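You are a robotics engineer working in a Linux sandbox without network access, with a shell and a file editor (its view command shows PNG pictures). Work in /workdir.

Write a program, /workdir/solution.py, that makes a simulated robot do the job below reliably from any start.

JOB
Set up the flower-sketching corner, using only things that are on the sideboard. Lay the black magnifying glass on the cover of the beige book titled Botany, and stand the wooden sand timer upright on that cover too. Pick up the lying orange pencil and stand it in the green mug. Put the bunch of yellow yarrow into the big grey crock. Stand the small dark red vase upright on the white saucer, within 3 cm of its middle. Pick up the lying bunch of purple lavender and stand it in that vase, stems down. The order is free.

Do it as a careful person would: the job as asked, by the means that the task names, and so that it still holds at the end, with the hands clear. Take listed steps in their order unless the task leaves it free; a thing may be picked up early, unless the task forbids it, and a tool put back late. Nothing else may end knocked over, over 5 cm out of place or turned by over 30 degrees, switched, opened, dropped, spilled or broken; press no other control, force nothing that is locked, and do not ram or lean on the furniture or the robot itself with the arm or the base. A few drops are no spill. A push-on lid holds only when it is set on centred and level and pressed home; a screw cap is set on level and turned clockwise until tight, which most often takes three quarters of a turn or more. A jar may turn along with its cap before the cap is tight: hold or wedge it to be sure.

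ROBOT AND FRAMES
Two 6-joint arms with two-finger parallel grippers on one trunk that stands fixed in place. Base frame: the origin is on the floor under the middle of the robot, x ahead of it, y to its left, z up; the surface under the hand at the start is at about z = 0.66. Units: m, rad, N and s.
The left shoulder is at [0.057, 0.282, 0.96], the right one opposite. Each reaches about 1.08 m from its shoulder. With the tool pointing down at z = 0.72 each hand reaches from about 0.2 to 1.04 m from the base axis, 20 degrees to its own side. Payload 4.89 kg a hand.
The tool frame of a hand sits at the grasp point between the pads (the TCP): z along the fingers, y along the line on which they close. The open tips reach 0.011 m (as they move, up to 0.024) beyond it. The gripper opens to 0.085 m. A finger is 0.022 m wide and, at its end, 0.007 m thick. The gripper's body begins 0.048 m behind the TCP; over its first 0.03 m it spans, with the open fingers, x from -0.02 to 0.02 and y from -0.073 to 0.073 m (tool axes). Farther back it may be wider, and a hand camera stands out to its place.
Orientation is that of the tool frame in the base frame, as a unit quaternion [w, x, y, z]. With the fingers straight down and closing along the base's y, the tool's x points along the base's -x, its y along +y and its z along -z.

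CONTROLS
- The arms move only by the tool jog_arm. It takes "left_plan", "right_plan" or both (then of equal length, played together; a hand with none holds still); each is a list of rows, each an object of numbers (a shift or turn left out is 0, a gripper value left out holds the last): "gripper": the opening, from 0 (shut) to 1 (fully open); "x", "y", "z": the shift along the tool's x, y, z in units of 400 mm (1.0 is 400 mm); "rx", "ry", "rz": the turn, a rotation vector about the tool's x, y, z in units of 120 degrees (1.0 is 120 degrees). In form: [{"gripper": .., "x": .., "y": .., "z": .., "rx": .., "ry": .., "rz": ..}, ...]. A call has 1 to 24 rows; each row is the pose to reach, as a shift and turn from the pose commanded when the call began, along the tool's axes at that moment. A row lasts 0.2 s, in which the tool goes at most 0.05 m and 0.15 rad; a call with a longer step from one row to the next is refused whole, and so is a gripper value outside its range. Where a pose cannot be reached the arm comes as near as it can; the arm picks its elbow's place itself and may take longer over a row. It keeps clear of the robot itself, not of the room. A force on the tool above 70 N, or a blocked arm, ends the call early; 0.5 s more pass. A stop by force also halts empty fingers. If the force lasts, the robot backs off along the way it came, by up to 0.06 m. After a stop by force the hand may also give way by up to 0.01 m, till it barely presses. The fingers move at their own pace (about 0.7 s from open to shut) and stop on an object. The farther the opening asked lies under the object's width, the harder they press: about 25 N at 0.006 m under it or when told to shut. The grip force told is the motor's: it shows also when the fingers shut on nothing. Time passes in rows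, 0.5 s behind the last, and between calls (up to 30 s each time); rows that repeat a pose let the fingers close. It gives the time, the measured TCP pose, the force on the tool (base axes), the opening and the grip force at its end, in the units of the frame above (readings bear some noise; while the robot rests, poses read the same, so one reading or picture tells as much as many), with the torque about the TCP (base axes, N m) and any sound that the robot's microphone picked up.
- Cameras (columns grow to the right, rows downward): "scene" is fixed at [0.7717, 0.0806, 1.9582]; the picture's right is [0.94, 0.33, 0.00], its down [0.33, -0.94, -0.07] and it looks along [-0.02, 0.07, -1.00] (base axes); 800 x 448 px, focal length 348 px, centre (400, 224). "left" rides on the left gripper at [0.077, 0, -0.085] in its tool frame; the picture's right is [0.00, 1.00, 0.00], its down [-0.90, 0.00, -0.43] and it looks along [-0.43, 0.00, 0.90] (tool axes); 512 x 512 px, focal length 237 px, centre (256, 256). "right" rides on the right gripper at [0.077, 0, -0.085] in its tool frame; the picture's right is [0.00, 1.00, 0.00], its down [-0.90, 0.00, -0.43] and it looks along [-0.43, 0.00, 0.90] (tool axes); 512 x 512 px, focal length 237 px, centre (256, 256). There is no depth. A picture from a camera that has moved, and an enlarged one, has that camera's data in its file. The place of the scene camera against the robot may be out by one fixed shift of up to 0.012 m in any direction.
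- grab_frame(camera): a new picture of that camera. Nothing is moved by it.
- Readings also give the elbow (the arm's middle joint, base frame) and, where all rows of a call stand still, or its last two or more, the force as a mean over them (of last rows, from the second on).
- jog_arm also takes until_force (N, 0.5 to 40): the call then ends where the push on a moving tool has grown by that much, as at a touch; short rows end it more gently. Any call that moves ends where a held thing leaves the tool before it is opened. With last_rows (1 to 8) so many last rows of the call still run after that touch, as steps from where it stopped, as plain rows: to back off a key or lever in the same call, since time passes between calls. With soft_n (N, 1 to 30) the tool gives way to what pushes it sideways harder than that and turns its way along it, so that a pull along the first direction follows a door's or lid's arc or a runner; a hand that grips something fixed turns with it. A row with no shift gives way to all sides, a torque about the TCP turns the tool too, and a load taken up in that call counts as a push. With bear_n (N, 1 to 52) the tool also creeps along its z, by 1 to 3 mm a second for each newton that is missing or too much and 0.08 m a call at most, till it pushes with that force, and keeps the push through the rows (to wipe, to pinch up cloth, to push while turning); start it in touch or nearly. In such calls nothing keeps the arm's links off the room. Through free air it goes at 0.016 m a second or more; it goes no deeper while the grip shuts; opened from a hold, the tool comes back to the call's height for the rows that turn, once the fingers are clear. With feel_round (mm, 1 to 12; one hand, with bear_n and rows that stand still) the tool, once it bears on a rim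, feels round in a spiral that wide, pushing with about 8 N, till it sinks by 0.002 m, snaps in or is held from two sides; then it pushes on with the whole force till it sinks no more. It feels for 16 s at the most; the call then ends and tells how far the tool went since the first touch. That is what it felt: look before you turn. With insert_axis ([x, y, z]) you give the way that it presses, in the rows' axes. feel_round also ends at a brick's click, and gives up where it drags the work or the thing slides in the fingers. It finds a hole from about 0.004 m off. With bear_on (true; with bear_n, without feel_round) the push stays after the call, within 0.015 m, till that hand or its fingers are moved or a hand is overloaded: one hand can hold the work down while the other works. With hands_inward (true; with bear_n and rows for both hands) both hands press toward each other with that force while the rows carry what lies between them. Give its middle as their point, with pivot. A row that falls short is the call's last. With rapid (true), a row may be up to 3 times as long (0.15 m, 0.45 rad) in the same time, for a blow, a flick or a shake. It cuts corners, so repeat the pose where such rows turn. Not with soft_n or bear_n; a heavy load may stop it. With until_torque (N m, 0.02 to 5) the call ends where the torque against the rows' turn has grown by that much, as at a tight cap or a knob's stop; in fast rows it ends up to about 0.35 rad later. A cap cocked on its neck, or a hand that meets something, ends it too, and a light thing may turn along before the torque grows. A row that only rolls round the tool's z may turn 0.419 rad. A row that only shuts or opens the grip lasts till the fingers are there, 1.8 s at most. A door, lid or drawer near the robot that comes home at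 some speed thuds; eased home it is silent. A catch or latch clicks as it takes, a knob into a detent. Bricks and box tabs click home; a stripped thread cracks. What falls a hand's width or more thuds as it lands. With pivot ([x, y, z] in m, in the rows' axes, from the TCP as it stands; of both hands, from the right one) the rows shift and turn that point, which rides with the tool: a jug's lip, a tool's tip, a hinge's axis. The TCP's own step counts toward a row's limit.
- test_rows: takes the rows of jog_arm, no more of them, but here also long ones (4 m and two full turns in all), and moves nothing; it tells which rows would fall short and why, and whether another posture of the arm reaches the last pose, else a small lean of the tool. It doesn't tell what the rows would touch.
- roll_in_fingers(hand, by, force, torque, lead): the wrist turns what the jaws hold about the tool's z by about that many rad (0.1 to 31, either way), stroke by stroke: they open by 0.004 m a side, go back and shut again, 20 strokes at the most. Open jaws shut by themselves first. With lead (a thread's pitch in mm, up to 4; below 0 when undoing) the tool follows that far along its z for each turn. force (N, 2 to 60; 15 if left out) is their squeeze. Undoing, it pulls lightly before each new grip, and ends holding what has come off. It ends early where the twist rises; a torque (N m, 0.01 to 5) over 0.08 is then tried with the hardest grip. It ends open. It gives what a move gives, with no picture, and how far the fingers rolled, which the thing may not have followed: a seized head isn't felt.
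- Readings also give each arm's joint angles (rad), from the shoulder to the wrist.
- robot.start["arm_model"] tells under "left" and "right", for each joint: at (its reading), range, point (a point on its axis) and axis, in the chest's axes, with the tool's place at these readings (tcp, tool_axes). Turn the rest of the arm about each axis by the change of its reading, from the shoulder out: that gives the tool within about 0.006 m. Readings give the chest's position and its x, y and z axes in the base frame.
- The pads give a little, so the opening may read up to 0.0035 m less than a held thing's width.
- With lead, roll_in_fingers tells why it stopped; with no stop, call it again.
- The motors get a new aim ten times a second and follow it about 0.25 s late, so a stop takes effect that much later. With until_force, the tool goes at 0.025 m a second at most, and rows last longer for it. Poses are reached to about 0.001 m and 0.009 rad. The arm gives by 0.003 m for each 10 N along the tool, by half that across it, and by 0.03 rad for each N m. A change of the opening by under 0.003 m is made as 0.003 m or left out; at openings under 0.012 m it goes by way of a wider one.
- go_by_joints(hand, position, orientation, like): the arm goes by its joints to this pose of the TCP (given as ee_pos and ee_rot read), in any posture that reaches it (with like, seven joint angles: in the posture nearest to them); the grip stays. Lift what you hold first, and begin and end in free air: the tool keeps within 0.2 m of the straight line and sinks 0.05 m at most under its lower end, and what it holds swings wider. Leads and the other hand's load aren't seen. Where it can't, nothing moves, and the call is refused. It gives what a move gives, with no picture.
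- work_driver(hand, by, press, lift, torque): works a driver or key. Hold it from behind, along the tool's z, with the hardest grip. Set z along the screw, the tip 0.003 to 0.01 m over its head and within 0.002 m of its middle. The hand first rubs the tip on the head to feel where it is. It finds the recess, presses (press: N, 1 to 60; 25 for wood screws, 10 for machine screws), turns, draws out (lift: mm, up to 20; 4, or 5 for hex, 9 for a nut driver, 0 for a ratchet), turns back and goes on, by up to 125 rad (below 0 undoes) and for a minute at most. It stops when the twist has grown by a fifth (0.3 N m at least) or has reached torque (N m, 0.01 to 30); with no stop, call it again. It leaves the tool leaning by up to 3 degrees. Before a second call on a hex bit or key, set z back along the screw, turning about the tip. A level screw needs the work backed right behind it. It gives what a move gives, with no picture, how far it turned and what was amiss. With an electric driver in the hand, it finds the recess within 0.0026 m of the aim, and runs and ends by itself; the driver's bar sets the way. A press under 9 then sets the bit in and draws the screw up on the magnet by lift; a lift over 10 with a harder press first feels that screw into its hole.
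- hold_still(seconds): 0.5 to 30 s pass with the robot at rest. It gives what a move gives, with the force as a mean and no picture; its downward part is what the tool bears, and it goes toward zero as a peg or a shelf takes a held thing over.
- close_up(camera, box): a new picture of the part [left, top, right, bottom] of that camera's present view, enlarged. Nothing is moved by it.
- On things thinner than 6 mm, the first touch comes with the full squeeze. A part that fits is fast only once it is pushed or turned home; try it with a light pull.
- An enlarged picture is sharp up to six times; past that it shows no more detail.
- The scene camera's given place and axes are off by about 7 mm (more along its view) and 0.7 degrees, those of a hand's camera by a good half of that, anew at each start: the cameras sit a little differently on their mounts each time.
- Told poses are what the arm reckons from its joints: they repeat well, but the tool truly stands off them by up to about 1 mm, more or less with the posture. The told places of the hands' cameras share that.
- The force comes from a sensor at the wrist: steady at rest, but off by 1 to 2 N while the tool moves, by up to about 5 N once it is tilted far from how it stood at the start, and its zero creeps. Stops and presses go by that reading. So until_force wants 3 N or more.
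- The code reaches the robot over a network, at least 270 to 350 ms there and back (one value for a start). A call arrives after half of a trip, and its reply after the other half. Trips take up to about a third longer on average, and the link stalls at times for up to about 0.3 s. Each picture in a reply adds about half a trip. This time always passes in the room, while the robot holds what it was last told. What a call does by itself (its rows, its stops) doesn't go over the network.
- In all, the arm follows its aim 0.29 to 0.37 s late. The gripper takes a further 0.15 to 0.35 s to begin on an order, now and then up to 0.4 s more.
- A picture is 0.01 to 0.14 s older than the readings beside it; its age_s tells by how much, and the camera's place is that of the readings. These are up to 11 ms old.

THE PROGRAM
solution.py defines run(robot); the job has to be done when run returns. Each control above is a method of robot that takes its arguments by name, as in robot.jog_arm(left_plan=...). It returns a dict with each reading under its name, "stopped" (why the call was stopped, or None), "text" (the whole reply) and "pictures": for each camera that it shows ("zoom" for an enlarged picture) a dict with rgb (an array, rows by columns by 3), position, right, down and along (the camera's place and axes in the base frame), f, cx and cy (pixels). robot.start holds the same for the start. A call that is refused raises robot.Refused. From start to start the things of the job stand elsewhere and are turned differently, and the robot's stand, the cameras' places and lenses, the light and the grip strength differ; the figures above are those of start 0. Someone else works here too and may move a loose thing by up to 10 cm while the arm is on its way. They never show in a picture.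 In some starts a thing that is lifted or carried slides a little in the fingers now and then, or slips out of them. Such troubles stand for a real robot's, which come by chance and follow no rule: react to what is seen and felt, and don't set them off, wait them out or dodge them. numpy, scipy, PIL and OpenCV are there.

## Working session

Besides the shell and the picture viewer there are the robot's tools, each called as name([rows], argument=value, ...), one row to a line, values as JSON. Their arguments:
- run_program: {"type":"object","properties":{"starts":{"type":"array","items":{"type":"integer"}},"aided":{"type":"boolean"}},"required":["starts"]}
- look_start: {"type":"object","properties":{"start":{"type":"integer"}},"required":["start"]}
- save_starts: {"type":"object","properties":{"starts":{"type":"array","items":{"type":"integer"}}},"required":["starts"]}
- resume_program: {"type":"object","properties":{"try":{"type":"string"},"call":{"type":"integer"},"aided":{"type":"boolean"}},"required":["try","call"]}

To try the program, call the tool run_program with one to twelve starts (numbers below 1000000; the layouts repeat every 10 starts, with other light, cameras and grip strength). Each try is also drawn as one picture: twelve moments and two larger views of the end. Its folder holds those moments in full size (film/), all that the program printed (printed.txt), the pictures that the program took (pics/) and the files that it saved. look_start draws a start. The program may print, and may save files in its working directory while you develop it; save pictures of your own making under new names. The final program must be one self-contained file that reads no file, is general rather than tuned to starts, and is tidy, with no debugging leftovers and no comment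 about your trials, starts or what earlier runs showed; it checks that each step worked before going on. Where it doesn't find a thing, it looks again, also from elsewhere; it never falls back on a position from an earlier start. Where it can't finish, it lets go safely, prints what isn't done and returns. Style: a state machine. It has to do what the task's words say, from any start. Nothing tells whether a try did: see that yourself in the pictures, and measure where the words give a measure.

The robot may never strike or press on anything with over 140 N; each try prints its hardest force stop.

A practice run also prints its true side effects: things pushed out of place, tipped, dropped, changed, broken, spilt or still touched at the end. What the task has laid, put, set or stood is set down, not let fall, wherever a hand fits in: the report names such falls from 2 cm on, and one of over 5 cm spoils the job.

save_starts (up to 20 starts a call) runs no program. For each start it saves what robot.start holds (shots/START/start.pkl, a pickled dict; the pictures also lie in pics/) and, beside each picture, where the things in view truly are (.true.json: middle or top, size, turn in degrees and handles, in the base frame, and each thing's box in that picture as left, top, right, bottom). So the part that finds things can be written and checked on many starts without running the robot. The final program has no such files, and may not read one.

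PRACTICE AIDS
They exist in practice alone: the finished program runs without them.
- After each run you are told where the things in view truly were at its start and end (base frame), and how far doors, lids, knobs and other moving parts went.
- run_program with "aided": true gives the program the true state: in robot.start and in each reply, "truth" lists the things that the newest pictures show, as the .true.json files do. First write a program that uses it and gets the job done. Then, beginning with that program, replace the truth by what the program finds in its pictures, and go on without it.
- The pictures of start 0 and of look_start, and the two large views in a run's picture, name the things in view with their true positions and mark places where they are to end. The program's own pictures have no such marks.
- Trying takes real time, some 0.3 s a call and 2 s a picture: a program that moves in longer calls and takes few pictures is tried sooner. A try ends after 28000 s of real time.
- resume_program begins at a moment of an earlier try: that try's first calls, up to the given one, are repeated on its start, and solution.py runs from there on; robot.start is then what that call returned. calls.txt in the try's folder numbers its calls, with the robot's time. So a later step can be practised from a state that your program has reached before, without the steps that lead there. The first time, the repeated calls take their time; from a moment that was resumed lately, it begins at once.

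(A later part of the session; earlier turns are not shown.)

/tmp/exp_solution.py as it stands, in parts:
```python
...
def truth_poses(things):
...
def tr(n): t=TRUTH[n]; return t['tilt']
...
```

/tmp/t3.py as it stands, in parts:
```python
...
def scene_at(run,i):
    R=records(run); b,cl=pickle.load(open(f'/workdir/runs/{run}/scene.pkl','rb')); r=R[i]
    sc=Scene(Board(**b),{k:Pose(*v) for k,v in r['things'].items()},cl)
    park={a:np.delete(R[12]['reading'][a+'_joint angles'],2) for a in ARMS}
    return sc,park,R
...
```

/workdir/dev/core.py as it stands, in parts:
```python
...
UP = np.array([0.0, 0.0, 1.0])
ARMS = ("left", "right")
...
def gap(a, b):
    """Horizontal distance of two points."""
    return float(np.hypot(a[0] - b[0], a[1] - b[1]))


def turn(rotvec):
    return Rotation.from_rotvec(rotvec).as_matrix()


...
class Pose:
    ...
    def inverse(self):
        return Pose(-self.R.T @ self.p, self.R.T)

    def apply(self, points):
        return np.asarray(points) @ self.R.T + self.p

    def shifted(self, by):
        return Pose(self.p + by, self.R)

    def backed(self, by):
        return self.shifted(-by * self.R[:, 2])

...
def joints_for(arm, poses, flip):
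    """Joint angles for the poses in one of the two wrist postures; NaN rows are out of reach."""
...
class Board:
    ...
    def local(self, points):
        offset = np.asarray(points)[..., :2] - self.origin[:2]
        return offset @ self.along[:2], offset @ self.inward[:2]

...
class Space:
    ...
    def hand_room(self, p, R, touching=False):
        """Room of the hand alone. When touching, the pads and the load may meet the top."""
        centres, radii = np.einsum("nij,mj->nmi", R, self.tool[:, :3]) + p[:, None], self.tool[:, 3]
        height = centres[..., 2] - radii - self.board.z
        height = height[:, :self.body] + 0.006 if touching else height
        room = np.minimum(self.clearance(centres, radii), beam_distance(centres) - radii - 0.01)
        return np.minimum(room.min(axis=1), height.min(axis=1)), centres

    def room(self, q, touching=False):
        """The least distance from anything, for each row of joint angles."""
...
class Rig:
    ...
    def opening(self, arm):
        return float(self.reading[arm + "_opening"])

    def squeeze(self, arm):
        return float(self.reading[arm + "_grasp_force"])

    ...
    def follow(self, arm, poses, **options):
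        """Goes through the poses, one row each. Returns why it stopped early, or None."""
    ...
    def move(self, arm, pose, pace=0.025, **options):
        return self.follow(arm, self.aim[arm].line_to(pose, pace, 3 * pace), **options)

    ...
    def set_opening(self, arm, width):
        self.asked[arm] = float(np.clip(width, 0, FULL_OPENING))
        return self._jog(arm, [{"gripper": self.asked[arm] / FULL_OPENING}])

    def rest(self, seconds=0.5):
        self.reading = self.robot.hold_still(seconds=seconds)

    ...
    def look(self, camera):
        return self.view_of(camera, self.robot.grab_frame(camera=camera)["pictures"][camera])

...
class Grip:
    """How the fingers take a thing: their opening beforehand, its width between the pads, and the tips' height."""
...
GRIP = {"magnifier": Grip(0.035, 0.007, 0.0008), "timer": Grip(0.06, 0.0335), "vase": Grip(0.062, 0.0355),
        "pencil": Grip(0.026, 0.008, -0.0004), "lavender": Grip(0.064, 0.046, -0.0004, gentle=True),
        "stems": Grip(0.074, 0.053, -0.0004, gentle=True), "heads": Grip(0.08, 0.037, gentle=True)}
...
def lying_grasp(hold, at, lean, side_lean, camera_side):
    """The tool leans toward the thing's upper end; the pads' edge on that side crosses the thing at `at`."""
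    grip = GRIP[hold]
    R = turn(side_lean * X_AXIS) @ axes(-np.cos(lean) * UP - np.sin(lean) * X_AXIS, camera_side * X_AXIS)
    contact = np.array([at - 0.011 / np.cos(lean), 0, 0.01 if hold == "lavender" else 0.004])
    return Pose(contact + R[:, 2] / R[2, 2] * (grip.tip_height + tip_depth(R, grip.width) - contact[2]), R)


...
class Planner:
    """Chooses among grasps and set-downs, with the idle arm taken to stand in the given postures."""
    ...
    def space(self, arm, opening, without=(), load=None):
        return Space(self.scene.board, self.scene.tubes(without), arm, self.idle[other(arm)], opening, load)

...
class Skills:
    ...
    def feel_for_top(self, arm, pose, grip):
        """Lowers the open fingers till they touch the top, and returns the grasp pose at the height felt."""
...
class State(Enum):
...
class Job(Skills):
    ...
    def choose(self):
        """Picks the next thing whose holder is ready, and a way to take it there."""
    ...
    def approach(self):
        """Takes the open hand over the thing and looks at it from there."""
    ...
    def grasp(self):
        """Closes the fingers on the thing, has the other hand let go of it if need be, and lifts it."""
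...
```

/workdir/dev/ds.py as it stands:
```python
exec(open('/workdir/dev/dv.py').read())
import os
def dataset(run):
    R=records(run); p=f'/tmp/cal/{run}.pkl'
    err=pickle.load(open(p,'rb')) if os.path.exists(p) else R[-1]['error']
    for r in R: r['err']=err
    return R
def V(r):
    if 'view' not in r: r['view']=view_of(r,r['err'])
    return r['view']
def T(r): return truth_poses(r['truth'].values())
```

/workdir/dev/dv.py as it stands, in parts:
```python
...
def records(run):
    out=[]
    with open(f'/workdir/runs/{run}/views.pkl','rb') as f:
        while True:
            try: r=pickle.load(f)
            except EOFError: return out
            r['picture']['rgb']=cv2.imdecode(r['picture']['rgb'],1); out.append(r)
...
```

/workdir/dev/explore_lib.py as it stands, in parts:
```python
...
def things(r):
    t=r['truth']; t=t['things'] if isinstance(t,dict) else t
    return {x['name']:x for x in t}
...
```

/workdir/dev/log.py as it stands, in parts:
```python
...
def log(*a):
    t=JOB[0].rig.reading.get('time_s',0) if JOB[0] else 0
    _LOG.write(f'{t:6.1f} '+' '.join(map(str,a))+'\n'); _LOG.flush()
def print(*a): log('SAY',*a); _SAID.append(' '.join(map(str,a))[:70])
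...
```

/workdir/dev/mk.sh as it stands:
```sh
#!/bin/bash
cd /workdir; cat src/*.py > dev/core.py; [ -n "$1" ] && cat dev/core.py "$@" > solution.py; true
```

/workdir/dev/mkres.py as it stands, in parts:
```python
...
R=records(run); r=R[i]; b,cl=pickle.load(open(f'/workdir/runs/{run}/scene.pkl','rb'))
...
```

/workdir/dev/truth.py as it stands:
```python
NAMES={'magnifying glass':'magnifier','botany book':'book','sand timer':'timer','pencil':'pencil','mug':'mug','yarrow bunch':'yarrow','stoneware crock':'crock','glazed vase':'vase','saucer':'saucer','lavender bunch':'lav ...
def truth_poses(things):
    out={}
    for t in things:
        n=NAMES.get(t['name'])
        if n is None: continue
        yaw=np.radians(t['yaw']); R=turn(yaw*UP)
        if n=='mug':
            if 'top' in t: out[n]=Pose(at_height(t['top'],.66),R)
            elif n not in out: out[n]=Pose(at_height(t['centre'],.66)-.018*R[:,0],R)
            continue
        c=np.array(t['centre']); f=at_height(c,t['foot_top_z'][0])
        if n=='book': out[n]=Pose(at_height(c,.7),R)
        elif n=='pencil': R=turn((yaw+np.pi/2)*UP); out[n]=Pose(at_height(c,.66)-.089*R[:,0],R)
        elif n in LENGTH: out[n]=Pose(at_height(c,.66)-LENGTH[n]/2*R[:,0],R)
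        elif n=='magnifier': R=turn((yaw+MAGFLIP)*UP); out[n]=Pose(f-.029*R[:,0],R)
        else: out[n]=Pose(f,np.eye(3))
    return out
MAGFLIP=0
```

View /workdir/dev/o.png

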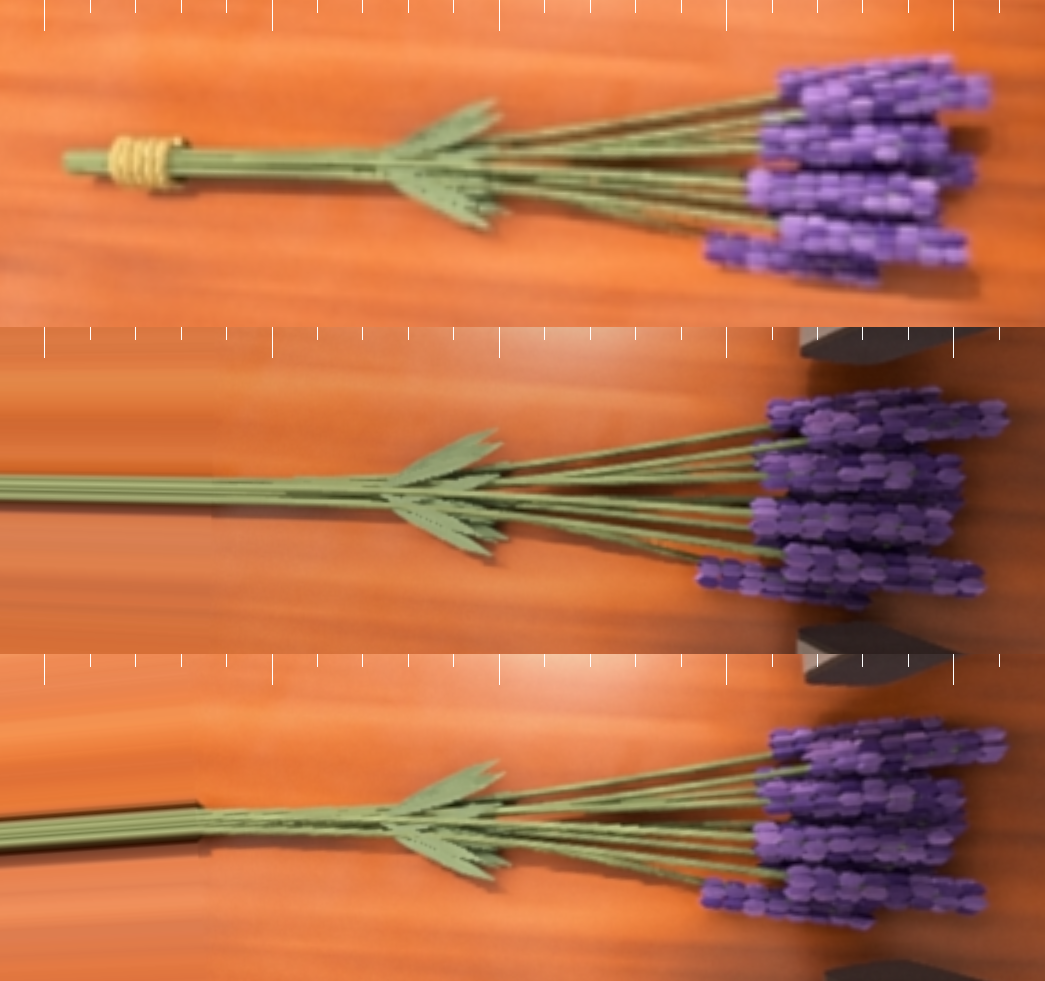

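```bash
cd /workdir; cat > /tmp/x1.py <<'EOF'
KEY={'lavender':'lavender bunch','yarrow':'yarrow bunch'}
def true_pose(s,arm,name): s.rig.look(arm); return truth_poses(TRUTH.values())[name]
def experiment(s):
    rig=s.rig; name='lavender'
    s.choose(); t=s.transfer; arm=t.arm; s.approach()
    T=true_pose(s,arm,name); log('RESULT seen-true',(T.inverse()@s.scene.things[name]).apply([.175,0,0])*1000)
    P0=s.scene.things[name]@t.grasp; rig.move(arm,P0.backed(.05),.015); err=s.feel_for_top(arm,P0,GRIP[name]).p[2]-P0.p[2]; log('RESULT err',err)
    rng=np.random.default_rng(1); cam=np.sign(t.grasp.R[0,0])
    for at,lean,dz in product((.175,.168),(20,10,0),(-.0006,0,.0007)):
        T=true_pose(s,arm,name); dy=rng.uniform(-.0015,.0015); yaw=rng.uniform(-1.5,1.5)
        G=lying_grasp(name,at,np.radians(lean),0,cam); G=Pose(G.p+[0,dy,dz],turn(np.radians(yaw)*UP)@G.R)
        P=(T@G).shifted(err*UP); rig.move(arm,P.shifted(.02*UP),.015); rig.move(arm,P,.01)
        st=rig.set_opening(arm,.0433); a=(rig.opening(arm)*1000,rig.squeeze(arm)); rig.rest(); b=(rig.opening(arm)*1000,rig.squeeze(arm))
        st2=rig.move(arm,P.shifted(.03*UP),.008); rig.look(arm); c=(rig.opening(arm)*1000,rig.squeeze(arm)); tr=TRUTH[KEY[name]]
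        log('RESULT',f'at {at:.3f} lean {lean} dy {dy*1000:.1f} yaw {yaw:.1f} dz {dz*1000:.1f}:',*[f'{o:.1f}/{f:.1f}' for o,f in(a,b,c)],bool(st),bool(st2),'tilt',tr['tilt'],'z',tr['centre'][2])
        rig.move(arm,P,.008); rig.set_opening(arm,.064)
    rig.move(arm,P.shifted(.08*UP),.015)
    return State.DONE
EOF
python3 dev/mkres.py 029_start46 44 "magnifier timer yarrow vase" /tmp/x1.py
```

```text
(no output)
```

resume_program(try="029_start46", call=143, aided=true)

```text
start 46: the program ran to its end; ended at 588 s after 174 calls; force stops 0; side effects: cut lavender broken; picture: runs/047_start46/film.png
truly, at the start (base frame, m): magnifying glass middle [0.467, -0.169, 0.664], turned 126.0 degrees; botany book middle [0.738, -0.272, 0.696], turned -36.0 degrees; sand timer middle [0.68, 0.204, 0.7], turned 46.0 degrees; pencil middle [0.241, 0.127, 0.664], turned 45.0 degrees; mug top [0.36, 0.435, 0.667], turned 14.0 degrees; yarrow bunch middle [0.4, 0.176, 0.678], turned -49.0 degrees; stoneware crock middle [0.867, -0.077, 0.779], turned -45.0 degrees; glazed vase middle [0.733, 0.033, 0.715], turned -32.0 degrees; saucer middle [0.525, -0.052, 0.669], turned -142.0 degrees; lavender bunch middle [0.535, 0.198, 0.671], turned 139.0 degrees
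truly, at the end (base frame, m): magnifying glass middle [0.718, -0.303, 0.704], turned 134.0 degrees; botany book middle [0.738, -0.272, 0.696], turned -36.0 degrees; sand timer middle [0.765, -0.246, 0.74], turned 16.0 degrees; pencil middle [0.241, 0.127, 0.664], turned 45.0 degrees; mug top [0.36, 0.435, 0.667], turned 14.0 degrees; yarrow bunch middle [0.87, -0.089, 0.746], turned -130.0 degrees; stoneware crock middle [0.867, -0.077, 0.779], turned -45.0 degrees; glazed vase middle [0.525, -0.049, 0.72], turned -33.0 degrees; saucer middle [0.525, -0.052, 0.669], turned -141.0 degrees; lavender bunch middle [0.533, 0.183, 0.671], turned 140.0 degrees; red vase top [0.525, -0.049, 0.67], turned -33.0 degrees; mug middle [0.377, 0.439, 0.707], turned 14.0 degrees; mint bunch middle [0.229, 0.376, 0.67], turned 127.0 degrees
Not done: the lavender stands in the vase | Not done: the pencil stands in the mug
```

```bash
cd /workdir; grep -e RESULT runs/047_start46/log.txt | cut -c15-170
```

```text
seen-true [177.2548  -0.6067   0.    ]
err 0.0013106576244323875
at 0.175 lean 20 dy 0.0 yaw 1.4 dz -0.6: 45.5/8.3 45.5/8.4 45.5/8.9 False False tilt 2 z 0.7
at 0.175 lean 20 dy -1.1 yaw 1.3 dz 0.0: 45.5/9.3 45.5/8.8 45.5/8.6 False False tilt 2 z 0.701
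at 0.175 lean 20 dy -0.6 yaw -0.2 dz 0.7: 45.5/9.9 45.5/8.4 45.5/8.9 False False tilt 2 z 0.701
at 0.175 lean 10 dy 1.0 yaw -0.3 dz -0.6: 46.1/9.1 46.1/8.9 46.1/8.8 False False tilt 2 z 0.7
at 0.175 lean 10 dy 0.1 yaw -1.4 dz 0.0: 46.1/9.6 46.1/9.1 46.1/8.9 False False tilt 2 z 0.701
at 0.175 lean 10 dy 0.8 yaw 0.1 dz 0.7: 46.1/9.2 46.1/9.6 46.1/9.4 False False tilt 2 z 0.701
at 0.175 lean 0 dy -0.5 yaw 0.9 dz -0.6: 46.1/9.1 46.1/8.8 46.1/8.4 False False tilt 2 z 0.7
at 0.175 lean 0 dy -0.6 yaw -0.1 dz 0.0: 46.4/9.8 46.4/9.4 46.1/9.6 False False tilt 2 z 0.701
at 0.175 lean 0 dy -1.1 yaw -0.3 dz 0.7: 46.1/9.3 46.1/9.4 46.1/9.5 False False tilt 2 z 0.701
at 0.168 lean 20 dy -0.9 yaw -0.7 dz -0.6: 45.2/5.2 45.2/5.2 45.2/4.1 False False tilt 2 z 0.7
at 0.168 lean 20 dy 0.8 yaw -0.7 dz 0.0: 53.3/0.0 44.5/1.7 43.9/1.6 True False tilt 2 z 0.701
at 0.168 lean 20 dy -0.0 yaw 1.4 dz 0.7: 43.6/0.0 43.9/0.8 43.9/0.5 True False tilt 2 z 0.701
at 0.168 lean 10 dy 1.4 yaw 0.7 dz -0.6: 43.9/0.6 43.9/0.5 43.9/0.5 True False tilt 2 z 0.7
at 0.168 lean 10 dy 0.1 yaw -0.7 dz 0.0: 43.9/0.6 43.9/0.3 43.9/0.2 False False tilt 2 z 0.671
at 0.168 lean 10 dy -1.0 yaw 1.4 dz 0.7: 43.6/1.6 43.6/1.7 43.6/1.1 False False tilt 2 z 0.701
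at 0.168 lean 0 dy 0.0 yaw -1.2 dz -0.6: 43.9/1.7 43.9/1.9 43.6/1.1 False False tilt 2 z 0.699
at 0.168 lean 0 dy 0.4 yaw 0.8 dz 0.0: 43.9/1.6 43.9/1.4 43.9/0.5 False False tilt 2 z 0.7
at 0.168 lean 0 dy 0.3 yaw 1.3 dz 0.7: 43.9/0.5 44.5/0.8 43.9/0.6 False False tilt 2 z 0.701
```

```bash
cd /workdir; cat /tmp/t3.py | head -20; cat > /tmp/t7.py <<'EOF'
exec(open('/tmp/t3.py').read().split("if __name__")[0])
import core
for s in ('028_start20','028_start31','028_start32','028_start23','028_start34','028_start35','028_start26','028_start37','028_start28','028_start39','029_start38','029_start48'):
    sc,park,R=scene_at(s,13); T=sc.things; L=T['lavender']; line=s
    near=sorted((round(gap(L.apply([.165,0,0]),p.p),3),n) for n,p in T.items() if n!='lavender')[:2]
    for n in ('magnifier','timer','yarrow','vase'): T.pop(n)
    for op in (.064,.058,.054):
        out=[]
        for lean in (0,10,20):
            best=-1
            for side in (1,-1):
                P=L@lying_grasp('lavender',.174,np.radians(lean),0,side)
                for arm in ARMS:
                    for flip in (1,-1): best=max(best,Planner(sc,park).space(arm,op,['lavender']).room(joints_for(arm,[P],flip),True)[0])
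            out.append(round(best*1000))
        line+=f' {op}:{out}'
    print(line,near)
EOF
python3 /tmp/t7.py
```

```text
exec(open('/workdir/dev/ds.py').read())
def scene_at(run,i):
    R=records(run); b,cl=pickle.load(open(f'/workdir/runs/{run}/scene.pkl','rb')); r=R[i]
    sc=Scene(Board(**b),{k:Pose(*v) for k,v in r['things'].items()},cl)
    park={a:np.delete(R[12]['reading'][a+'_joint angles'],2) for a in ARMS}
    return sc,park,R
if __name__=='__main__':
  sc,park,R=scene_at('028_start28',44); sc.placed={'yarrow','timer','magnifier','vase'}
  L=sc.things['lavender']; print(sc.board.local(L.apply([.175,0,0])), T(R[44])['lavender'].p,L.p)
  P=Planner(sc,park)
  for lean in (10,0,-10):
    for roll in (0,5,8,12,16,20):
        out=[]
        for side in (1,-1):
            g=lying_grasp('lavender',.175,np.radians(lean),side)
            best=-1
            for s in (1,-1):
                Rr=turn(s*np.radians(roll)*X_AXIS); piv=np.array([0,0,.012])
                gg=Pose(piv+Rr@(g.p-piv)+.023*np.sin(np.radians(roll))*UP,Rr@g.R); pose=L@gg
                sp=P.space('right',.062,['lavender']); hr=sp.hand_room(pose.p[None],pose.R[None],True)[0][0]
028_start20 0.064:[28, 30, 30] 0.058:[27, 28, 28] 0.054:[26, 27, 28] [(0.167, 'yarrow'), (0.178, 'mug')]
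028_start31 0.064:[21, 21, 10] 0.058:[21, 22, 10] 0.054:[22, 22, 10] [(0.122, 'mug'), (0.203, 'yarrow')]
028_start32 0.064:[28, 30, 30] 0.058:[27, 28, 28] 0.054:[26, 27, 28] [(0.12, 'timer'), (0.174, 'vase')]
028_start23 0.064:[28, 30, 30] 0.058:[27, 28, 28] 0.054:[26, 27, 28] [(0.18, 'mug'), (0.195, 'yarrow')]
028_start34 0.064:[28, 30, 30] 0.058:[27, 28, 28] 0.054:[26, 27, 28] [(0.106, 'vase'), (0.173, 'saucer')]
028_start35 0.064:[28, 30, 30] 0.058:[27, 28, 28] 0.054:[26, 27, 28] [(0.219, 'yarrow'), (0.235, 'saucer')]
028_start26 0.064:[28, 30, 30] 0.058:[27, 28, 28] 0.054:[26, 27, 28] [(0.158, 'yarrow'), (0.193, 'timer')]
028_start37 0.064:[28, 30, 30] 0.058:[27, 28, 28] 0.054:[26, 27, 28] [(0.184, 'yarrow'), (0.218, 'mug')]
028_start28 0.064:[-48, -66, -86] 0.058:[-48, -66, -86] 0.054:[-48, -66, -86] [(0.188, 'timer'), (0.197, 'vase')]
028_start39 0.064:[28, 30, 30] 0.058:[27, 28, 28] 0.054:[26, 27, 28] [(0.14, 'timer'), (0.246, 'vase')]
029_start38 0.064:[-48, -67, -87] 0.058:[-48, -67, -87] 0.054:[-48, -67, -87] [(0.189, 'timer'), (0.198, 'vase')]
029_start48 0.064:[-48, -67, -87] 0.058:[-48, -67, -87] 0.054:[-48, -67, -87] [(0.189, 'timer'), (0.197, 'vase')]
```

```bash
cd /workdir; cat > /tmp/t7.py <<'EOF'
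exec(open('/tmp/t3.py').read().split("if __name__")[0])
sc,park,R=scene_at('029_start38',13); T=sc.things; L=T['lavender']; b=sc.board
print('heads',b.local(L.apply([.175,0,0])),'end',b.local(L.p),'dir.inward',L.R[:,0]@b.inward)
for n,p in T.items(): print(n,np.round(b.local(p.p),3),p.p.round(3))
for n in ('magnifier','timer','yarrow','vase'): T.pop(n)
for aside in (0,2,-2,3,-3,5,-5,9,-9):
  out=[]
  for lean in (-10,0,10,20):
    for side in (1,-1):
        P=L@lying_grasp('lavender',.174,np.radians(lean),np.radians(aside),side); sp=Planner(sc,park).space('right',.058,['lavender'])
        best=max(Planner(sc,park).space(arm,.058,['lavender']).room(joints_for(arm,[P],flip),True)[0] for arm in ARMS for flip in (1,-1))
        out.append(f"{lean}/{side}:{best*1000:.0f}({sp.hand_room(P.p[None],P.R[None],True)[0][0]*1000:.0f})")
  print(aside,*out)
EOF
python3 /tmp/t7.py
```

```text
heads (np.float64(-0.40633054030136195), np.float64(-0.04304207863524018)) end (np.float64(-0.2419135041215445), np.float64(-0.10297569369260672)) dir.inward 0.34247780032780895
crock [-0.719 -0.115] [ 0.937 -0.077  0.66 ]
book [-0.764 -0.344] [ 0.807 -0.271  0.7  ]
saucer [-0.412 -0.341] [ 0.561 -0.021  0.66 ]
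mug [ 0.019 -0.073] [0.443 0.473 0.66 ]
vase [-0.556 -0.164] [0.788 0.003 0.66 ]
timer [-0.585 -0.065] [0.877 0.053 0.66 ]
magnifier [-0.604 -0.313] [ 0.716 -0.137  0.66 ]
pencil [-0.045 -0.412] [0.25  0.188 0.66 ]
lavender [-0.242 -0.103] [0.607 0.268 0.66 ]
yarrow [-0.106 -0.258] [0.401 0.254 0.66 ]
0 -10/1:7(7) -10/-1:7(7) 0/1:-48(2) 0/-1:-48(2) 10/1:-67(-3) 10/-1:-67(-3) 20/1:-87(-7) 20/-1:-87(-7)
2 -10/1:10(10) -10/-1:10(10) 0/1:-42(5) 0/-1:-42(5) 10/1:-61(0) 10/-1:-61(0) 20/1:-81(-5) 20/-1:-81(-5)
-2 -10/1:-36(4) -10/-1:-36(4) 0/1:-54(-0) 0/-1:-54(-0) 10/1:-74(-5) 10/-1:-74(-5) 20/1:-93(-10) 20/-1:-93(-10)
3 -10/1:11(11) -10/-1:11(11) 0/1:6(6) 0/-1:6(6) 10/1:-58(1) 10/-1:-58(1) 20/1:-78(-4) 20/-1:-78(-4)
-3 -10/1:-39(3) -10/-1:-39(3) 0/1:-57(-2) 0/-1:-57(-2) 10/1:-77(-7) 10/-1:-77(-7) 20/1:-97(-11) 20/-1:-97(-11)
5 -10/1:14(14) -10/-1:14(14) 0/1:9(9) 0/-1:9(9) 10/1:-51(4) 10/-1:-51(4) 20/1:-71(-1) 20/-1:-71(-1)
-5 -10/1:-45(1) -10/-1:-45(1) 0/1:-64(-4) 0/-1:-64(-4) 10/1:-83(-9) 10/-1:-83(-9) 20/1:-103(-14) 20/-1:-103(-14)
9 -10/1:20(20) -10/-1:20(20) 0/1:15(15) 0/-1:15(15) 10/1:10(10) 10/-1:10(10) 20/1:-59(5) 20/-1:-59(5)
-9 -10/1:-57(-5) -10/-1:-57(-5) 0/1:-77(-10) 0/-1:-77(-10) 10/1:-97(-15) 10/-1:-97(-15) 20/1:-117(-19) 20/-1:-117(-19)
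```

View /workdir/shots/8/pics/000_scene.png

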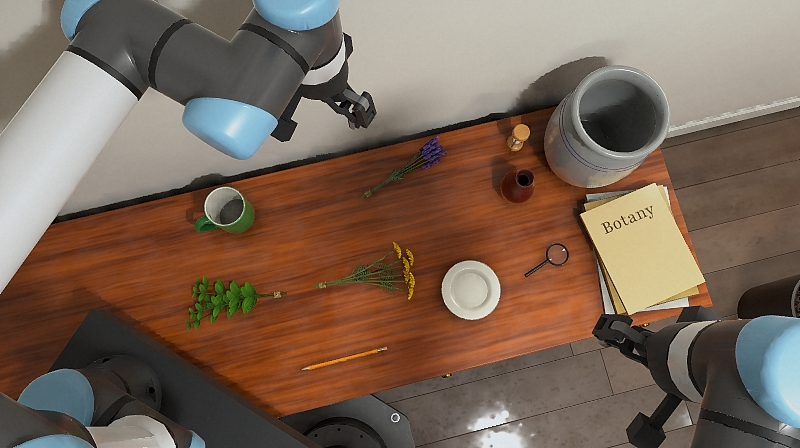

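```bash
cd /workdir; python3 - <<'EOF'
s=open('/tmp/x1.py').read()
i=s.index("    for at,lean,dz in product"); j=s.index("    rig.move(arm,P.shifted(.08*UP)")
s=s[:i]+'''    for at,lean,side in [(.177,-10,0),(.187,-10,0),(.196,-10,0),(.177,0,3),(.177,0,-3),(.177,0,5),(.177,0,-5),(.177,10,9),(.177,10,-9),(.177,-10,5),(.177,-10,-5),(.180,10,0),(.183,10,0),(.183,0,0),(.172,10,0),(.177,30,0)]:
        T=true_pose(s,arm,name)
        G=lying_grasp(name,at,np.radians(lean),np.radians(side),cam)
        P=(T@G).shifted(err*UP); rig.move(arm,P.shifted(.02*UP),.015); rig.move(arm,P,.01); out=[]
        for w in (.0432,.0382):
            st=rig.set_opening(arm,w); rig.rest(); out.append(f'{rig.opening(arm)*1000:.1f}/{rig.squeeze(arm):.1f}'+'!'*bool(st))
            if rig.squeeze(arm)>4: break
            rig.set_opening(arm,.05)
        st2=rig.move(arm,P.shifted(.03*UP),.008); rig.look(arm); c=(rig.opening(arm)*1000,rig.squeeze(arm)); tr=TRUTH[KEY[name]]
        log('RESULT',f'at {at:.3f} lean {lean} side {side}:',*out,'up %.1f/%.1f'%c,bool(st2),'tilt',tr['tilt'],'z',tr['centre'][2])
        rig.move(arm,P,.008); rig.set_opening(arm,.064)
'''+s[j:]
open('/tmp/x1.py','w').write(s)
EOF
python3 dev/mkres.py 029_start46 44 "magnifier timer yarrow vase" /tmp/x1.py
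```

```text
(no output)
```

resume_program(try="029_start46", call=143, aided=true)

```text
start 46: the program ran to its end; ended at 625 s after 190 calls; force stops 0; side effects: cut lavender broken; picture: runs/048_start46/film.png
truly, at the start (base frame, m): magnifying glass middle [0.467, -0.169, 0.664], turned 126.0 degrees; botany book middle [0.738, -0.272, 0.696], turned -36.0 degrees; sand timer middle [0.68, 0.204, 0.7], turned 46.0 degrees; pencil middle [0.241, 0.127, 0.664], turned 45.0 degrees; mug top [0.36, 0.435, 0.667], turned 14.0 degrees; yarrow bunch middle [0.4, 0.176, 0.678], turned -49.0 degrees; stoneware crock middle [0.867, -0.077, 0.779], turned -45.0 degrees; glazed vase middle [0.733, 0.033, 0.715], turned -32.0 degrees; saucer middle [0.525, -0.052, 0.669], turned -142.0 degrees; lavender bunch middle [0.535, 0.198, 0.671], turned 139.0 degrees
truly, at the end (base frame, m): magnifying glass middle [0.718, -0.303, 0.704], turned 134.0 degrees; botany book middle [0.738, -0.272, 0.696], turned -36.0 degrees; sand timer middle [0.765, -0.246, 0.74], turned 16.0 degrees; pencil middle [0.241, 0.127, 0.664], turned 45.0 degrees; mug top [0.36, 0.435, 0.667], turned 14.0 degrees; yarrow bunch middle [0.87, -0.089, 0.746], turned -130.0 degrees; stoneware crock middle [0.867, -0.077, 0.779], turned -45.0 degrees; glazed vase middle [0.525, -0.049, 0.72], turned -33.0 degrees; saucer middle [0.525, -0.052, 0.669], turned -141.0 degrees; lavender bunch middle [0.531, 0.188, 0.671], turned 140.0 degrees; red vase top [0.525, -0.049, 0.67], turned -33.0 degrees; mug middle [0.377, 0.439, 0.707], turned 14.0 degrees; mint bunch middle [0.229, 0.376, 0.67], turned 127.0 degrees
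Not done: the lavender stands in the vase | Not done: the pencil stands in the mug
```

```bash
cd /workdir; grep -e RESULT runs/048_start46/log.txt | cut -c15-170
```

```text
seen-true [177.9108  -1.3614   0.    ]
err 0.0012106576244323985
at 0.177 lean -10 side 0: 45.2/6.6 up 44.5/3.8 True tilt 7 z 0.692
at 0.187 lean -10 side 0: 45.5/9.0 up 45.5/8.9 False tilt 6 z 0.701
at 0.196 lean -10 side 0: 46.1/12.9 up 46.1/12.7 False tilt 2 z 0.701
at 0.177 lean 0 side 3: 45.2/9.3 up 45.2/8.4 False tilt 1 z 0.701
at 0.177 lean 0 side -3: 44.8/3.6! 41.6/12.0 up 38.0/0.1 True tilt 2 z 0.671
at 0.177 lean 0 side 5: 43.9/1.3 41.2/12.3 up 40.3/6.4 False tilt 6 z 0.699
at 0.177 lean 0 side -5: 42.8/3.6 41.2/10.3 up 39.2/4.0 False tilt 5 z 0.699
at 0.177 lean 10 side 9: 43.2/0.7 40.3/5.4 up 40.3/5.5 False tilt 3 z 0.701
at 0.177 lean 10 side -9: 43.6/0.4 39.6/4.9 up 39.2/4.4 False tilt 4 z 0.703
at 0.177 lean -10 side 5: 43.6/0.8 40.9/0.1 up 49.7/0.0 False tilt 2 z 0.671
at 0.177 lean -10 side -5: 43.6/0.3 40.0/5.5 up 39.6/4.6 False tilt 2 z 0.7
at 0.180 lean 10 side 0: 44.5/3.2! 41.6/14.9 up 41.6/15.0 False tilt 2 z 0.7
at 0.183 lean 10 side 0: 43.6/4.7 up 43.6/3.5 True tilt 2 z 0.676
at 0.183 lean 0 side 0: 44.5/3.0 41.9/13.8 up 41.9/14.3 False tilt 2 z 0.7
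at 0.172 lean 10 side 0: 43.6/0.3 40.3/9.1 up 40.3/8.1 False tilt 2 z 0.699
at 0.177 lean 30 side 0: 43.2/0.1 40.9/8.1 up 40.9/7.9 False tilt 2 z 0.7
```

```bash
cd /workdir; python3 - <<'EOF'
s=open('/tmp/x1.py').read()
i=s.index("    for at,lean,side in"); j=s.index("    rig.move(arm,P.shifted(.08*UP)")
s=s[:i]+'''    for at,lean,w in [(.07,0,18),(.095,0,33),(.11,0,36),(.125,0,36),(.135,0,38),(.142,0,40),(.142,20,40),(.155,0,48)]:
        T=true_pose(s,arm,name); GRIP[name]=Grip(0.06,(w-8)/1000,0.0005,True)
        G=lying_grasp(name,at,np.radians(lean),0,cam)
        P=(T@G).shifted(err*UP); rig.set_opening(arm,w/1000+.012); rig.move(arm,P.shifted(.02*UP),.015); rig.move(arm,P,.01); out=[]
        for k in range(10):
            st=rig.set_opening(arm,w/1000); o,f=rig.opening(arm)*1000,rig.squeeze(arm)
            if f>.8 or st: out.append(f"{w:.0f}>{o:.1f}/{f:.0f}"+'!'*bool(st))
            if f>5 and o-w>1.5 or w<3: break
            w-=3.1
        for k in range(2):
            rig.set_opening(arm,o/1000+.014); T=true_pose(s,arm,name); P=(T@G).shifted(err*UP); rig.move(arm,P,.01)
            st=rig.set_opening(arm,o/1000-.0032); rig.rest(); out.append(f'| {rig.opening(arm)*1000:.1f}/{rig.squeeze(arm):.1f}'+'!'*bool(st))
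            st2=rig.move(arm,P.shifted(.04*UP),.008); rig.look(arm); c=(rig.opening(arm)*1000,rig.squeeze(arm)); tr=TRUTH[KEY[name]]
            out+=['up %.1f/%.1f'%c+'!'*bool(st2),'tilt',tr['tilt'],'z',tr['centre'][2]]
            rig.move(arm,P,.008)
        log('RESULT',f'at {at:.3f} lean {lean}:',*out)
        rig.set_opening(arm,o/1000+.02); rig.move(arm,P.shifted(.04*UP),.015)
'''+s[j:]
open('/tmp/x1.py','w').write(s)
EOF
python3 dev/mkres.py 029_start46 44 "magnifier timer yarrow vase" /tmp/x1.py
```

```text
(no output)
```

resume_program(try="029_start46", call=143, aided=true)

```text
start 46: the program ran to its end; ended at 715 s after 242 calls; force stops 0; side effects: cut lavender broken; picture: runs/049_start46/film.png
truly, at the start (base frame, m): magnifying glass middle [0.467, -0.169, 0.664], turned 126.0 degrees; botany book middle [0.738, -0.272, 0.696], turned -36.0 degrees; sand timer middle [0.68, 0.204, 0.7], turned 46.0 degrees; pencil middle [0.241, 0.127, 0.664], turned 45.0 degrees; mug top [0.36, 0.435, 0.667], turned 14.0 degrees; yarrow bunch middle [0.4, 0.176, 0.678], turned -49.0 degrees; stoneware crock middle [0.867, -0.077, 0.779], turned -45.0 degrees; glazed vase middle [0.733, 0.033, 0.715], turned -32.0 degrees; saucer middle [0.525, -0.052, 0.669], turned -142.0 degrees; lavender bunch middle [0.535, 0.198, 0.671], turned 139.0 degrees
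truly, at the end (base frame, m): magnifying glass middle [0.718, -0.303, 0.704], turned 134.0 degrees; botany book middle [0.738, -0.272, 0.696], turned -36.0 degrees; sand timer middle [0.765, -0.246, 0.74], turned 16.0 degrees; pencil middle [0.241, 0.127, 0.664], turned 45.0 degrees; mug top [0.36, 0.435, 0.667], turned 14.0 degrees; yarrow bunch middle [0.87, -0.089, 0.746], turned -130.0 degrees; stoneware crock middle [0.867, -0.077, 0.779], turned -45.0 degrees; glazed vase middle [0.525, -0.049, 0.72], turned -33.0 degrees; saucer middle [0.525, -0.052, 0.669], turned -141.0 degrees; lavender bunch middle [0.62, 0.138, 0.671], turned 153.0 degrees; red vase top [0.525, -0.049, 0.67], turned -33.0 degrees; mug middle [0.377, 0.439, 0.707], turned 14.0 degrees; mint bunch middle [0.229, 0.376, 0.67], turned 127.0 degrees
Not done: the lavender stands in the vase | Not done: the pencil stands in the mug
```

```bash
cd /workdir; grep -e RESULT runs/049_start46/log.txt | cut -c15-250
```

```text
seen-true [177.9108  -1.3614   0.    ]
err 0.0012106576244323985
at 0.070 lean 0: 18>34.0/28 | 30.4/0.1 up 30.4/0.0 tilt 2 z 0.671 | 30.4/0.0 up 30.4/0.0 tilt 2 z 0.671
at 0.095 lean 0: 17>19.6/7 | 19.3/11.8 up 19.3/12.2 tilt 2 z 0.711 | 19.6/11.8 up 19.6/12.0 tilt 2 z 0.711
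at 0.110 lean 0: 20>20.9/6 17>20.3/12 | 20.9/11.0 up 20.3/10.6 tilt 2 z 0.711 | 20.9/11.5 up 20.9/11.1 tilt 2 z 0.711
at 0.125 lean 0: 17>17.3/4 14>16.7/8 | 16.4/12.1 up 16.4/12.2 tilt 2 z 0.711 | 16.4/12.0 up 16.4/11.3 tilt 2 z 0.711
at 0.135 lean 0: 19>20.3/1! 16>19.6/11 | 19.6/11.8 up 19.3/12.1 tilt 2 z 0.711 | 19.6/12.0 up 19.6/11.9 tilt 2 z 0.71
at 0.142 lean 0: 21>22.0/1 18>21.2/9 | 21.2/10.6 up 21.2/11.3 tilt 2 z 0.711 | 21.2/11.1 up 21.2/11.6 tilt 2 z 0.711
at 0.142 lean 20: 21>21.6/1 18>20.3/8 | 20.3/10.9 up 20.3/11.3 tilt 2 z 0.711 | 20.3/12.3 up 20.3/12.3 tilt 2 z 0.711
at 0.155 lean 0: 29>28.8/3 26>28.1/7 | 27.5/10.4 up 27.5/10.5 tilt 2 z 0.71 | 28.1/8.8 up 28.1/8.7 tilt 2 z 0.71
```

```bash
cd /workdir; cat > /tmp/x2.py <<'EOF'
KEY={'lavender':'lavender bunch','yarrow':'yarrow bunch'}
def true_pose(s,arm,name): s.rig.look(arm); return truth_poses(TRUTH.values())[name]
def experiment(s):
    rig=s.rig; name='yarrow'; hold='stems'
    s.choose(); t=s.transfer; arm=t.arm; s.approach()
    T=true_pose(s,arm,name); log('RESULT seen-true',(T.inverse()@s.scene.things[name]).apply([.07,0,0])*1000)
    P0=s.scene.things[name]@t.grasp; rig.move(arm,P0.backed(.05),.015); err=s.feel_for_top(arm,P0,GRIP[hold]).p[2]-P0.p[2]; log('RESULT err',err)
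    rig.move(arm,P0.shifted(.05*UP),.015); cam=np.sign(t.grasp.R[0,0])
    for at,lean,w in [(.07,0,15),(.06,0,14),(.077,0,15),(.07,20,15),(.05,0,14),(.092,0,36)]:
        T=true_pose(s,arm,name); GRIP[hold]=Grip(0.06,(w-3)/1000,0.001,True)
        G=lying_grasp(hold,at,np.radians(lean),0,cam)
        P=(T@G).shifted(err*UP); rig.set_opening(arm,w/1000+.016); rig.move(arm,P.shifted(.04*UP),.015); rig.move(arm,P,.01); out=[]
        for k in range(10):
            st=rig.set_opening(arm,w/1000); o,f=rig.opening(arm)*1000,rig.squeeze(arm)
            if f>.8 or st: out.append(f"{w:.0f}>{o:.1f}/{f:.0f}"+'!'*bool(st))
            if f>5 and o-w>1.5 or w<3: break
            w-=3.1
        for k in range(2):
            rig.set_opening(arm,o/1000+.014); T=true_pose(s,arm,name); P=(T@G).shifted(err*UP); rig.move(arm,P,.01)
            st=rig.set_opening(arm,o/1000-.0032); rig.rest(); out.append(f'| {rig.opening(arm)*1000:.1f}/{rig.squeeze(arm):.1f}'+'!'*bool(st))
            st2=rig.move(arm,P.shifted(.04*UP),.008)
            if k: st2=st2 or rig.follow(arm,[P.shifted(z*UP) for z in (.07,.04,.07,.04,.04)]); rig.rest(3)
            rig.look(arm); c=(rig.opening(arm)*1000,rig.squeeze(arm)); tr=TRUTH[KEY[name]]
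            out+=['up %.1f/%.1f'%c+'!'*bool(st2),'tilt',tr['tilt'],'z',tr['centre'][2]]
            rig.move(arm,P,.008)
        log('RESULT',f'at {at:.3f} lean {lean}:',*out)
        rig.set_opening(arm,o/1000+.02); rig.move(arm,P.shifted(.05*UP),.015)
    rig.move(arm,P.shifted(.08*UP),.015)
    return State.DONE
EOF
python3 dev/mkres.py 029_start40 31 "magnifier timer" /tmp/x2.py
```

```text
(no output)
```

resume_program(try="029_start40", call=78, aided=true)

```text
start 40: the program ran to its end; ended at 497 s after 179 calls; force stops 0; side effects: cut yarrow broken; picture: runs/050_start40/film.png
truly, at the start (base frame, m): magnifying glass middle [0.772, 0.004, 0.664], turned 54.0 degrees; botany book middle [0.773, -0.237, 0.696], turned -36.0 degrees; sand timer middle [0.727, 0.198, 0.7], turned 89.0 degrees; pencil middle [0.276, 0.162, 0.664], turned 45.0 degrees; yarrow bunch middle [0.435, 0.211, 0.678], turned -49.0 degrees; stoneware crock middle [0.969, -0.066, 0.779], turned 126.0 degrees; glazed vase middle [0.616, 0.067, 0.715], turned 80.0 degrees; saucer middle [0.489, -0.094, 0.669], turned -133.0 degrees; lavender bunch middle [0.525, 0.402, 0.671], turned 161.0 degrees; red vase top [0.616, 0.067, 0.665], turned 80.0 degrees
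truly, at the end (base frame, m): magnifying glass middle [0.795, -0.21, 0.704], turned -30.0 degrees; botany book middle [0.773, -0.237, 0.696], turned -36.0 degrees; sand timer middle [0.755, -0.267, 0.74], turned 60.0 degrees; pencil middle [0.276, 0.162, 0.664], turned 45.0 degrees; yarrow bunch middle [0.41, 0.151, 0.676], turned -78.0 degrees; stoneware crock middle [0.969, -0.066, 0.779], turned 126.0 degrees; glazed vase middle [0.616, 0.067, 0.715], turned 80.0 degrees; saucer middle [0.489, -0.094, 0.669], turned -133.0 degrees; lavender bunch middle [0.525, 0.402, 0.671], turned 161.0 degrees; red vase top [0.616, 0.067, 0.665], turned 80.0 degrees; mint bunch middle [0.264, 0.411, 0.67], turned 127.0 degrees; mug middle [0.365, 0.555, 0.707], turned -111.0 degrees; middle sideboard door middle [0.232, 0.11, 0.399], turned to 0.0 degrees (shut 0.0, open 100.0)
truly, parts that move: middle sideboard door turns from 0 (shut) to 100 (open) degrees: 0 at the start, 0 to 0 on the way, 0 at the end
Not done: the yarrow is in the crock | Not done: the vase stands on the saucer | Not done: the lavender stands in the vase | Not done: the pencil stands in the mug
```

```bash
cd /workdir; grep -e RESULT runs/050_start40/log.txt | cut -c15-250
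```

```text
seen-true [71.2984 -1.205   0.    ]
err 0.0006578049867178581
at 0.070 lean 0: 9>12.8/12 | 12.8/8.6 up 12.8/7.9 tilt 1 z 0.718 | 12.8/9.6 up 12.8/9.4 tilt 1 z 0.718
at 0.060 lean 0: 11>12.5/2 8>11.6/11 | 11.6/10.9 up 11.6/11.0 tilt 1 z 0.717 | 11.9/9.5 up 11.9/10.1 tilt 1 z 0.717
at 0.077 lean 0: 12>13.9/5 9>13.3/16 | 13.3/8.6 up 13.3/8.4 tilt 1 z 0.717 | 13.3/7.2 up 13.3/7.7 tilt 1 z 0.717
at 0.070 lean 20: 12>13.3/2 9>12.5/12 | 12.5/9.4 up 12.5/8.9 tilt 1 z 0.717 | 12.5/8.8 up 12.5/8.7 tilt 4 z 0.716
at 0.050 lean 0: 8>9.9/16 | 9.9/13.9 up 9.9/11.7 tilt 7 z 0.71 | 9.6/14.9 up 9.6/15.5 tilt 1 z 0.717
at 0.092 lean 0: 17>18.0/4 14>16.8/8 | 16.8/7.5 up 15.1/4.1 tilt 18 z 0.706 | 15.9/6.7 up 13.3/0.1! tilt 1 z 0.678
```

```bash
cd /workdir; grep -e ODD runs/050_start40/log.txt | cut -c1-200; grep grip runs/050_start40/log.txt | awk '{printf "%s%s ", $4,$5}' | cut -c1-1500; echo; python3 - <<'EOF'
exec(open('/workdir/dev/dv.py').read())
R=records('050_start40'); print(R[-1]['truth']['yarrow bunch']); print(R[-1]['reading']['text'][-300:]); print([k for k in R[-1]['reading']])
EOF
cat runs/050_start40/printed.txt | tail -5; tail -5 runs/050_start40/calls.txt
```

```text
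 228.8    ODD 9 jog_arm ['stopped in row 8 (left hand): the force on the tool changed by as much as was asked']
 473.0    ODD 166 jog_arm ['stopped in row 6 (left hand): the held thing left the tool']
 483.7    ODD 173 jog_arm ['stopped in row 4 (left hand): the held thing left the tool']

{'name': 'yarrow bunch', 'centre': [0.407, 0.15, 0.678], 'size': [0.21, 0.118, 0.038], 'yaw': -77.0, 'tilt': 1, 'foot_top_z': [0.656, 0.699]}
2, 0.12, 1.03]
right_moment: [-0.06, -0.05, 0.01]
right_opening: 0.0519
right_grasp_force: 0.0
right_joint angles: [-0.895, -0.494, 0.0, 1.593, 1.101, 1.574, 0.002]
right_elbow: [-0.0599, -0.258, 1.3339]
chest position: [0.0, 0.0, 0.96]
chest axes: [[1.0, 0.0, 0.0], [0.0, 1.0, 0.0], [0.0, 0.0, 1.0]]
['stopped', 'text', 'time_s', 'left_ee_pos', 'left_ee_rot', 'left_ft_force', 'left_mean force', 'left_moment', 'left_opening', 'left_grasp_force', 'left_joint angles', 'left_elbow', 'right_ee_pos', 'right_ee_rot', 'right_ft_force', 'right_mean force', 'right_moment', 'right_opening', 'right_grasp_force', 'right_joint angles', 'right_elbow', 'chest position', 'chest axes']
Not done: the yarrow is in the crock | Not done: the vase stands on the saucer | Not done: the lavender stands in the vase | Not done: the pencil stands in the mug
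253 489.4 s grab_frame
254 491.9 s jog_arm
255 494.3 s jog_arm
256 496.0 s jog_arm
257 497.3 s jog_arm
```

```bash
cd /workdir; grep ' grip ' runs/050_start40/log.txt | head -3; for r in 050_start40 049_start46; do grep ' grip ' runs/$r/log.txt | sed -E 's/.*grip . //; s/: /→/' | awk -F/ '$2>0.8{printf "%s ", $0}' | cut -c1-1300; echo; done; grep -h "broken" runs/*/printed.txt 2>/dev/null | head -5; ls runs/050_start40; sed -n 1,5p runs/050_start40/printed.txt
```

```text
calls.txt
film
film.png
log.txt
pics
printed.txt
solution.py
views.pkl
Not done: the yarrow is in the crock | Not done: the vase stands on the saucer | Not done: the lavender stands in the vase | Not done: the pencil stands in the mug
```

```bash
cd /workdir; python3 - <<'EOF'
s=open('/tmp/x2.py').read()
i=s.index("    for at,lean,w in"); j=s.index("    rig.move(arm,P.shifted(.08*UP)")
s=s[:i]+'''    rng=np.random.default_rng(2); GRIP[hold]=Grip(0.03,0.0125,0.0015,True); rig.set_opening(arm,.03)
    for k in range(12):
        T=true_pose(s,arm,name); at=.068+rng.uniform(-.005,.005); lean=rng.choice([0,10,20]); dy=rng.uniform(-.002,.002); yaw=rng.uniform(-2,2); dz=rng.uniform(-.001,.002); side=rng.choice([0,0,5,-5])
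        G=lying_grasp(hold,at,np.radians(lean),np.radians(side),cam); G=Pose(G.p+[0,dy,dz],turn(np.radians(yaw)*UP)@G.R)
        P=(T@G).shifted(err*UP); rig.move(arm,P.shifted(.03*UP),.015); rig.move(arm,P,.01)
        st=rig.set_opening(arm,.009); a=(rig.opening(arm)*1000,rig.squeeze(arm)); rig.rest(); b=(rig.opening(arm)*1000,rig.squeeze(arm))
        st2=rig.move(arm,P.shifted(.04*UP),.008) or rig.follow(arm,[P.shifted(z*UP) for z in (.07,.04,.07,.04,.04)]); rig.look(arm); c=(rig.opening(arm)*1000,rig.squeeze(arm)); tr=TRUTH[KEY[name]]
        log('RESULT',f'at {at:.3f} lean {lean} side {side} dy {dy*1000:.1f} yaw {yaw:.1f} dz {dz*1000:.1f}:',*[f'{o:.1f}/{f:.1f}' for o,f in(a,b,c)],bool(st),bool(st2),'tilt',tr['tilt'],'z',tr['centre'][2])
        rig.move(arm,P,.008); rig.set_opening(arm,.03)
'''+s[j:]
open('/tmp/x2.py','w').write(s)
EOF
python3 dev/mkres.py 029_start40 31 "magnifier timer" /tmp/x2.py
```

```text
(no output)
```

resume_program(try="029_start40", call=78, aided=true)

```text
start 40: the program ran to its end; ended at 423 s after 133 calls; force stops 0; side effects: none; picture: runs/051_start40/film.png
truly, at the start (base frame, m): magnifying glass middle [0.772, 0.004, 0.664], turned 54.0 degrees; botany book middle [0.773, -0.237, 0.696], turned -36.0 degrees; sand timer middle [0.727, 0.198, 0.7], turned 89.0 degrees; pencil middle [0.276, 0.162, 0.664], turned 45.0 degrees; yarrow bunch middle [0.435, 0.211, 0.678], turned -49.0 degrees; stoneware crock middle [0.969, -0.066, 0.779], turned 126.0 degrees; glazed vase middle [0.616, 0.067, 0.715], turned 80.0 degrees; saucer middle [0.489, -0.094, 0.669], turned -133.0 degrees; lavender bunch middle [0.525, 0.402, 0.671], turned 161.0 degrees; red vase top [0.616, 0.067, 0.665],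 turned 80.0 degrees
truly, at the end (base frame, m): magnifying glass middle [0.795, -0.21, 0.704], turned -30.0 degrees; botany book middle [0.773, -0.237, 0.696], turned -36.0 degrees; sand timer middle [0.755, -0.267, 0.74], turned 60.0 degrees; pencil middle [0.276, 0.162, 0.664], turned 45.0 degrees; yarrow bunch middle [0.412, 0.164, 0.678], turned -58.0 degrees; stoneware crock middle [0.969, -0.066, 0.779], turned 126.0 degrees; glazed vase middle [0.616, 0.067, 0.715], turned 80.0 degrees; saucer middle [0.489, -0.094, 0.669], turned -133.0 degrees; lavender bunch middle [0.525, 0.402, 0.671], turned 161.0 degrees; red vase top [0.616, 0.067, 0.665], turned 80.0 degrees; mint bunch middle [0.264, 0.411, 0.67], turned 127.0 degrees; mug middle [0.365, 0.555, 0.707], turned -111.0 degrees; middle sideboard door middle [0.232, 0.11, 0.399], turned to 0.0 degrees (shut 0.0, open 100.0)
truly, parts that move: middle sideboard door turns from 0 (shut) to 100 (open) degrees: 0 at the start, 0 to 0 on the way, 0 at the end
Not done: the yarrow is in the crock | Not done: the vase stands on the saucer | Not done: the lavender stands in the vase | Not done: the pencil stands in the mug
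```

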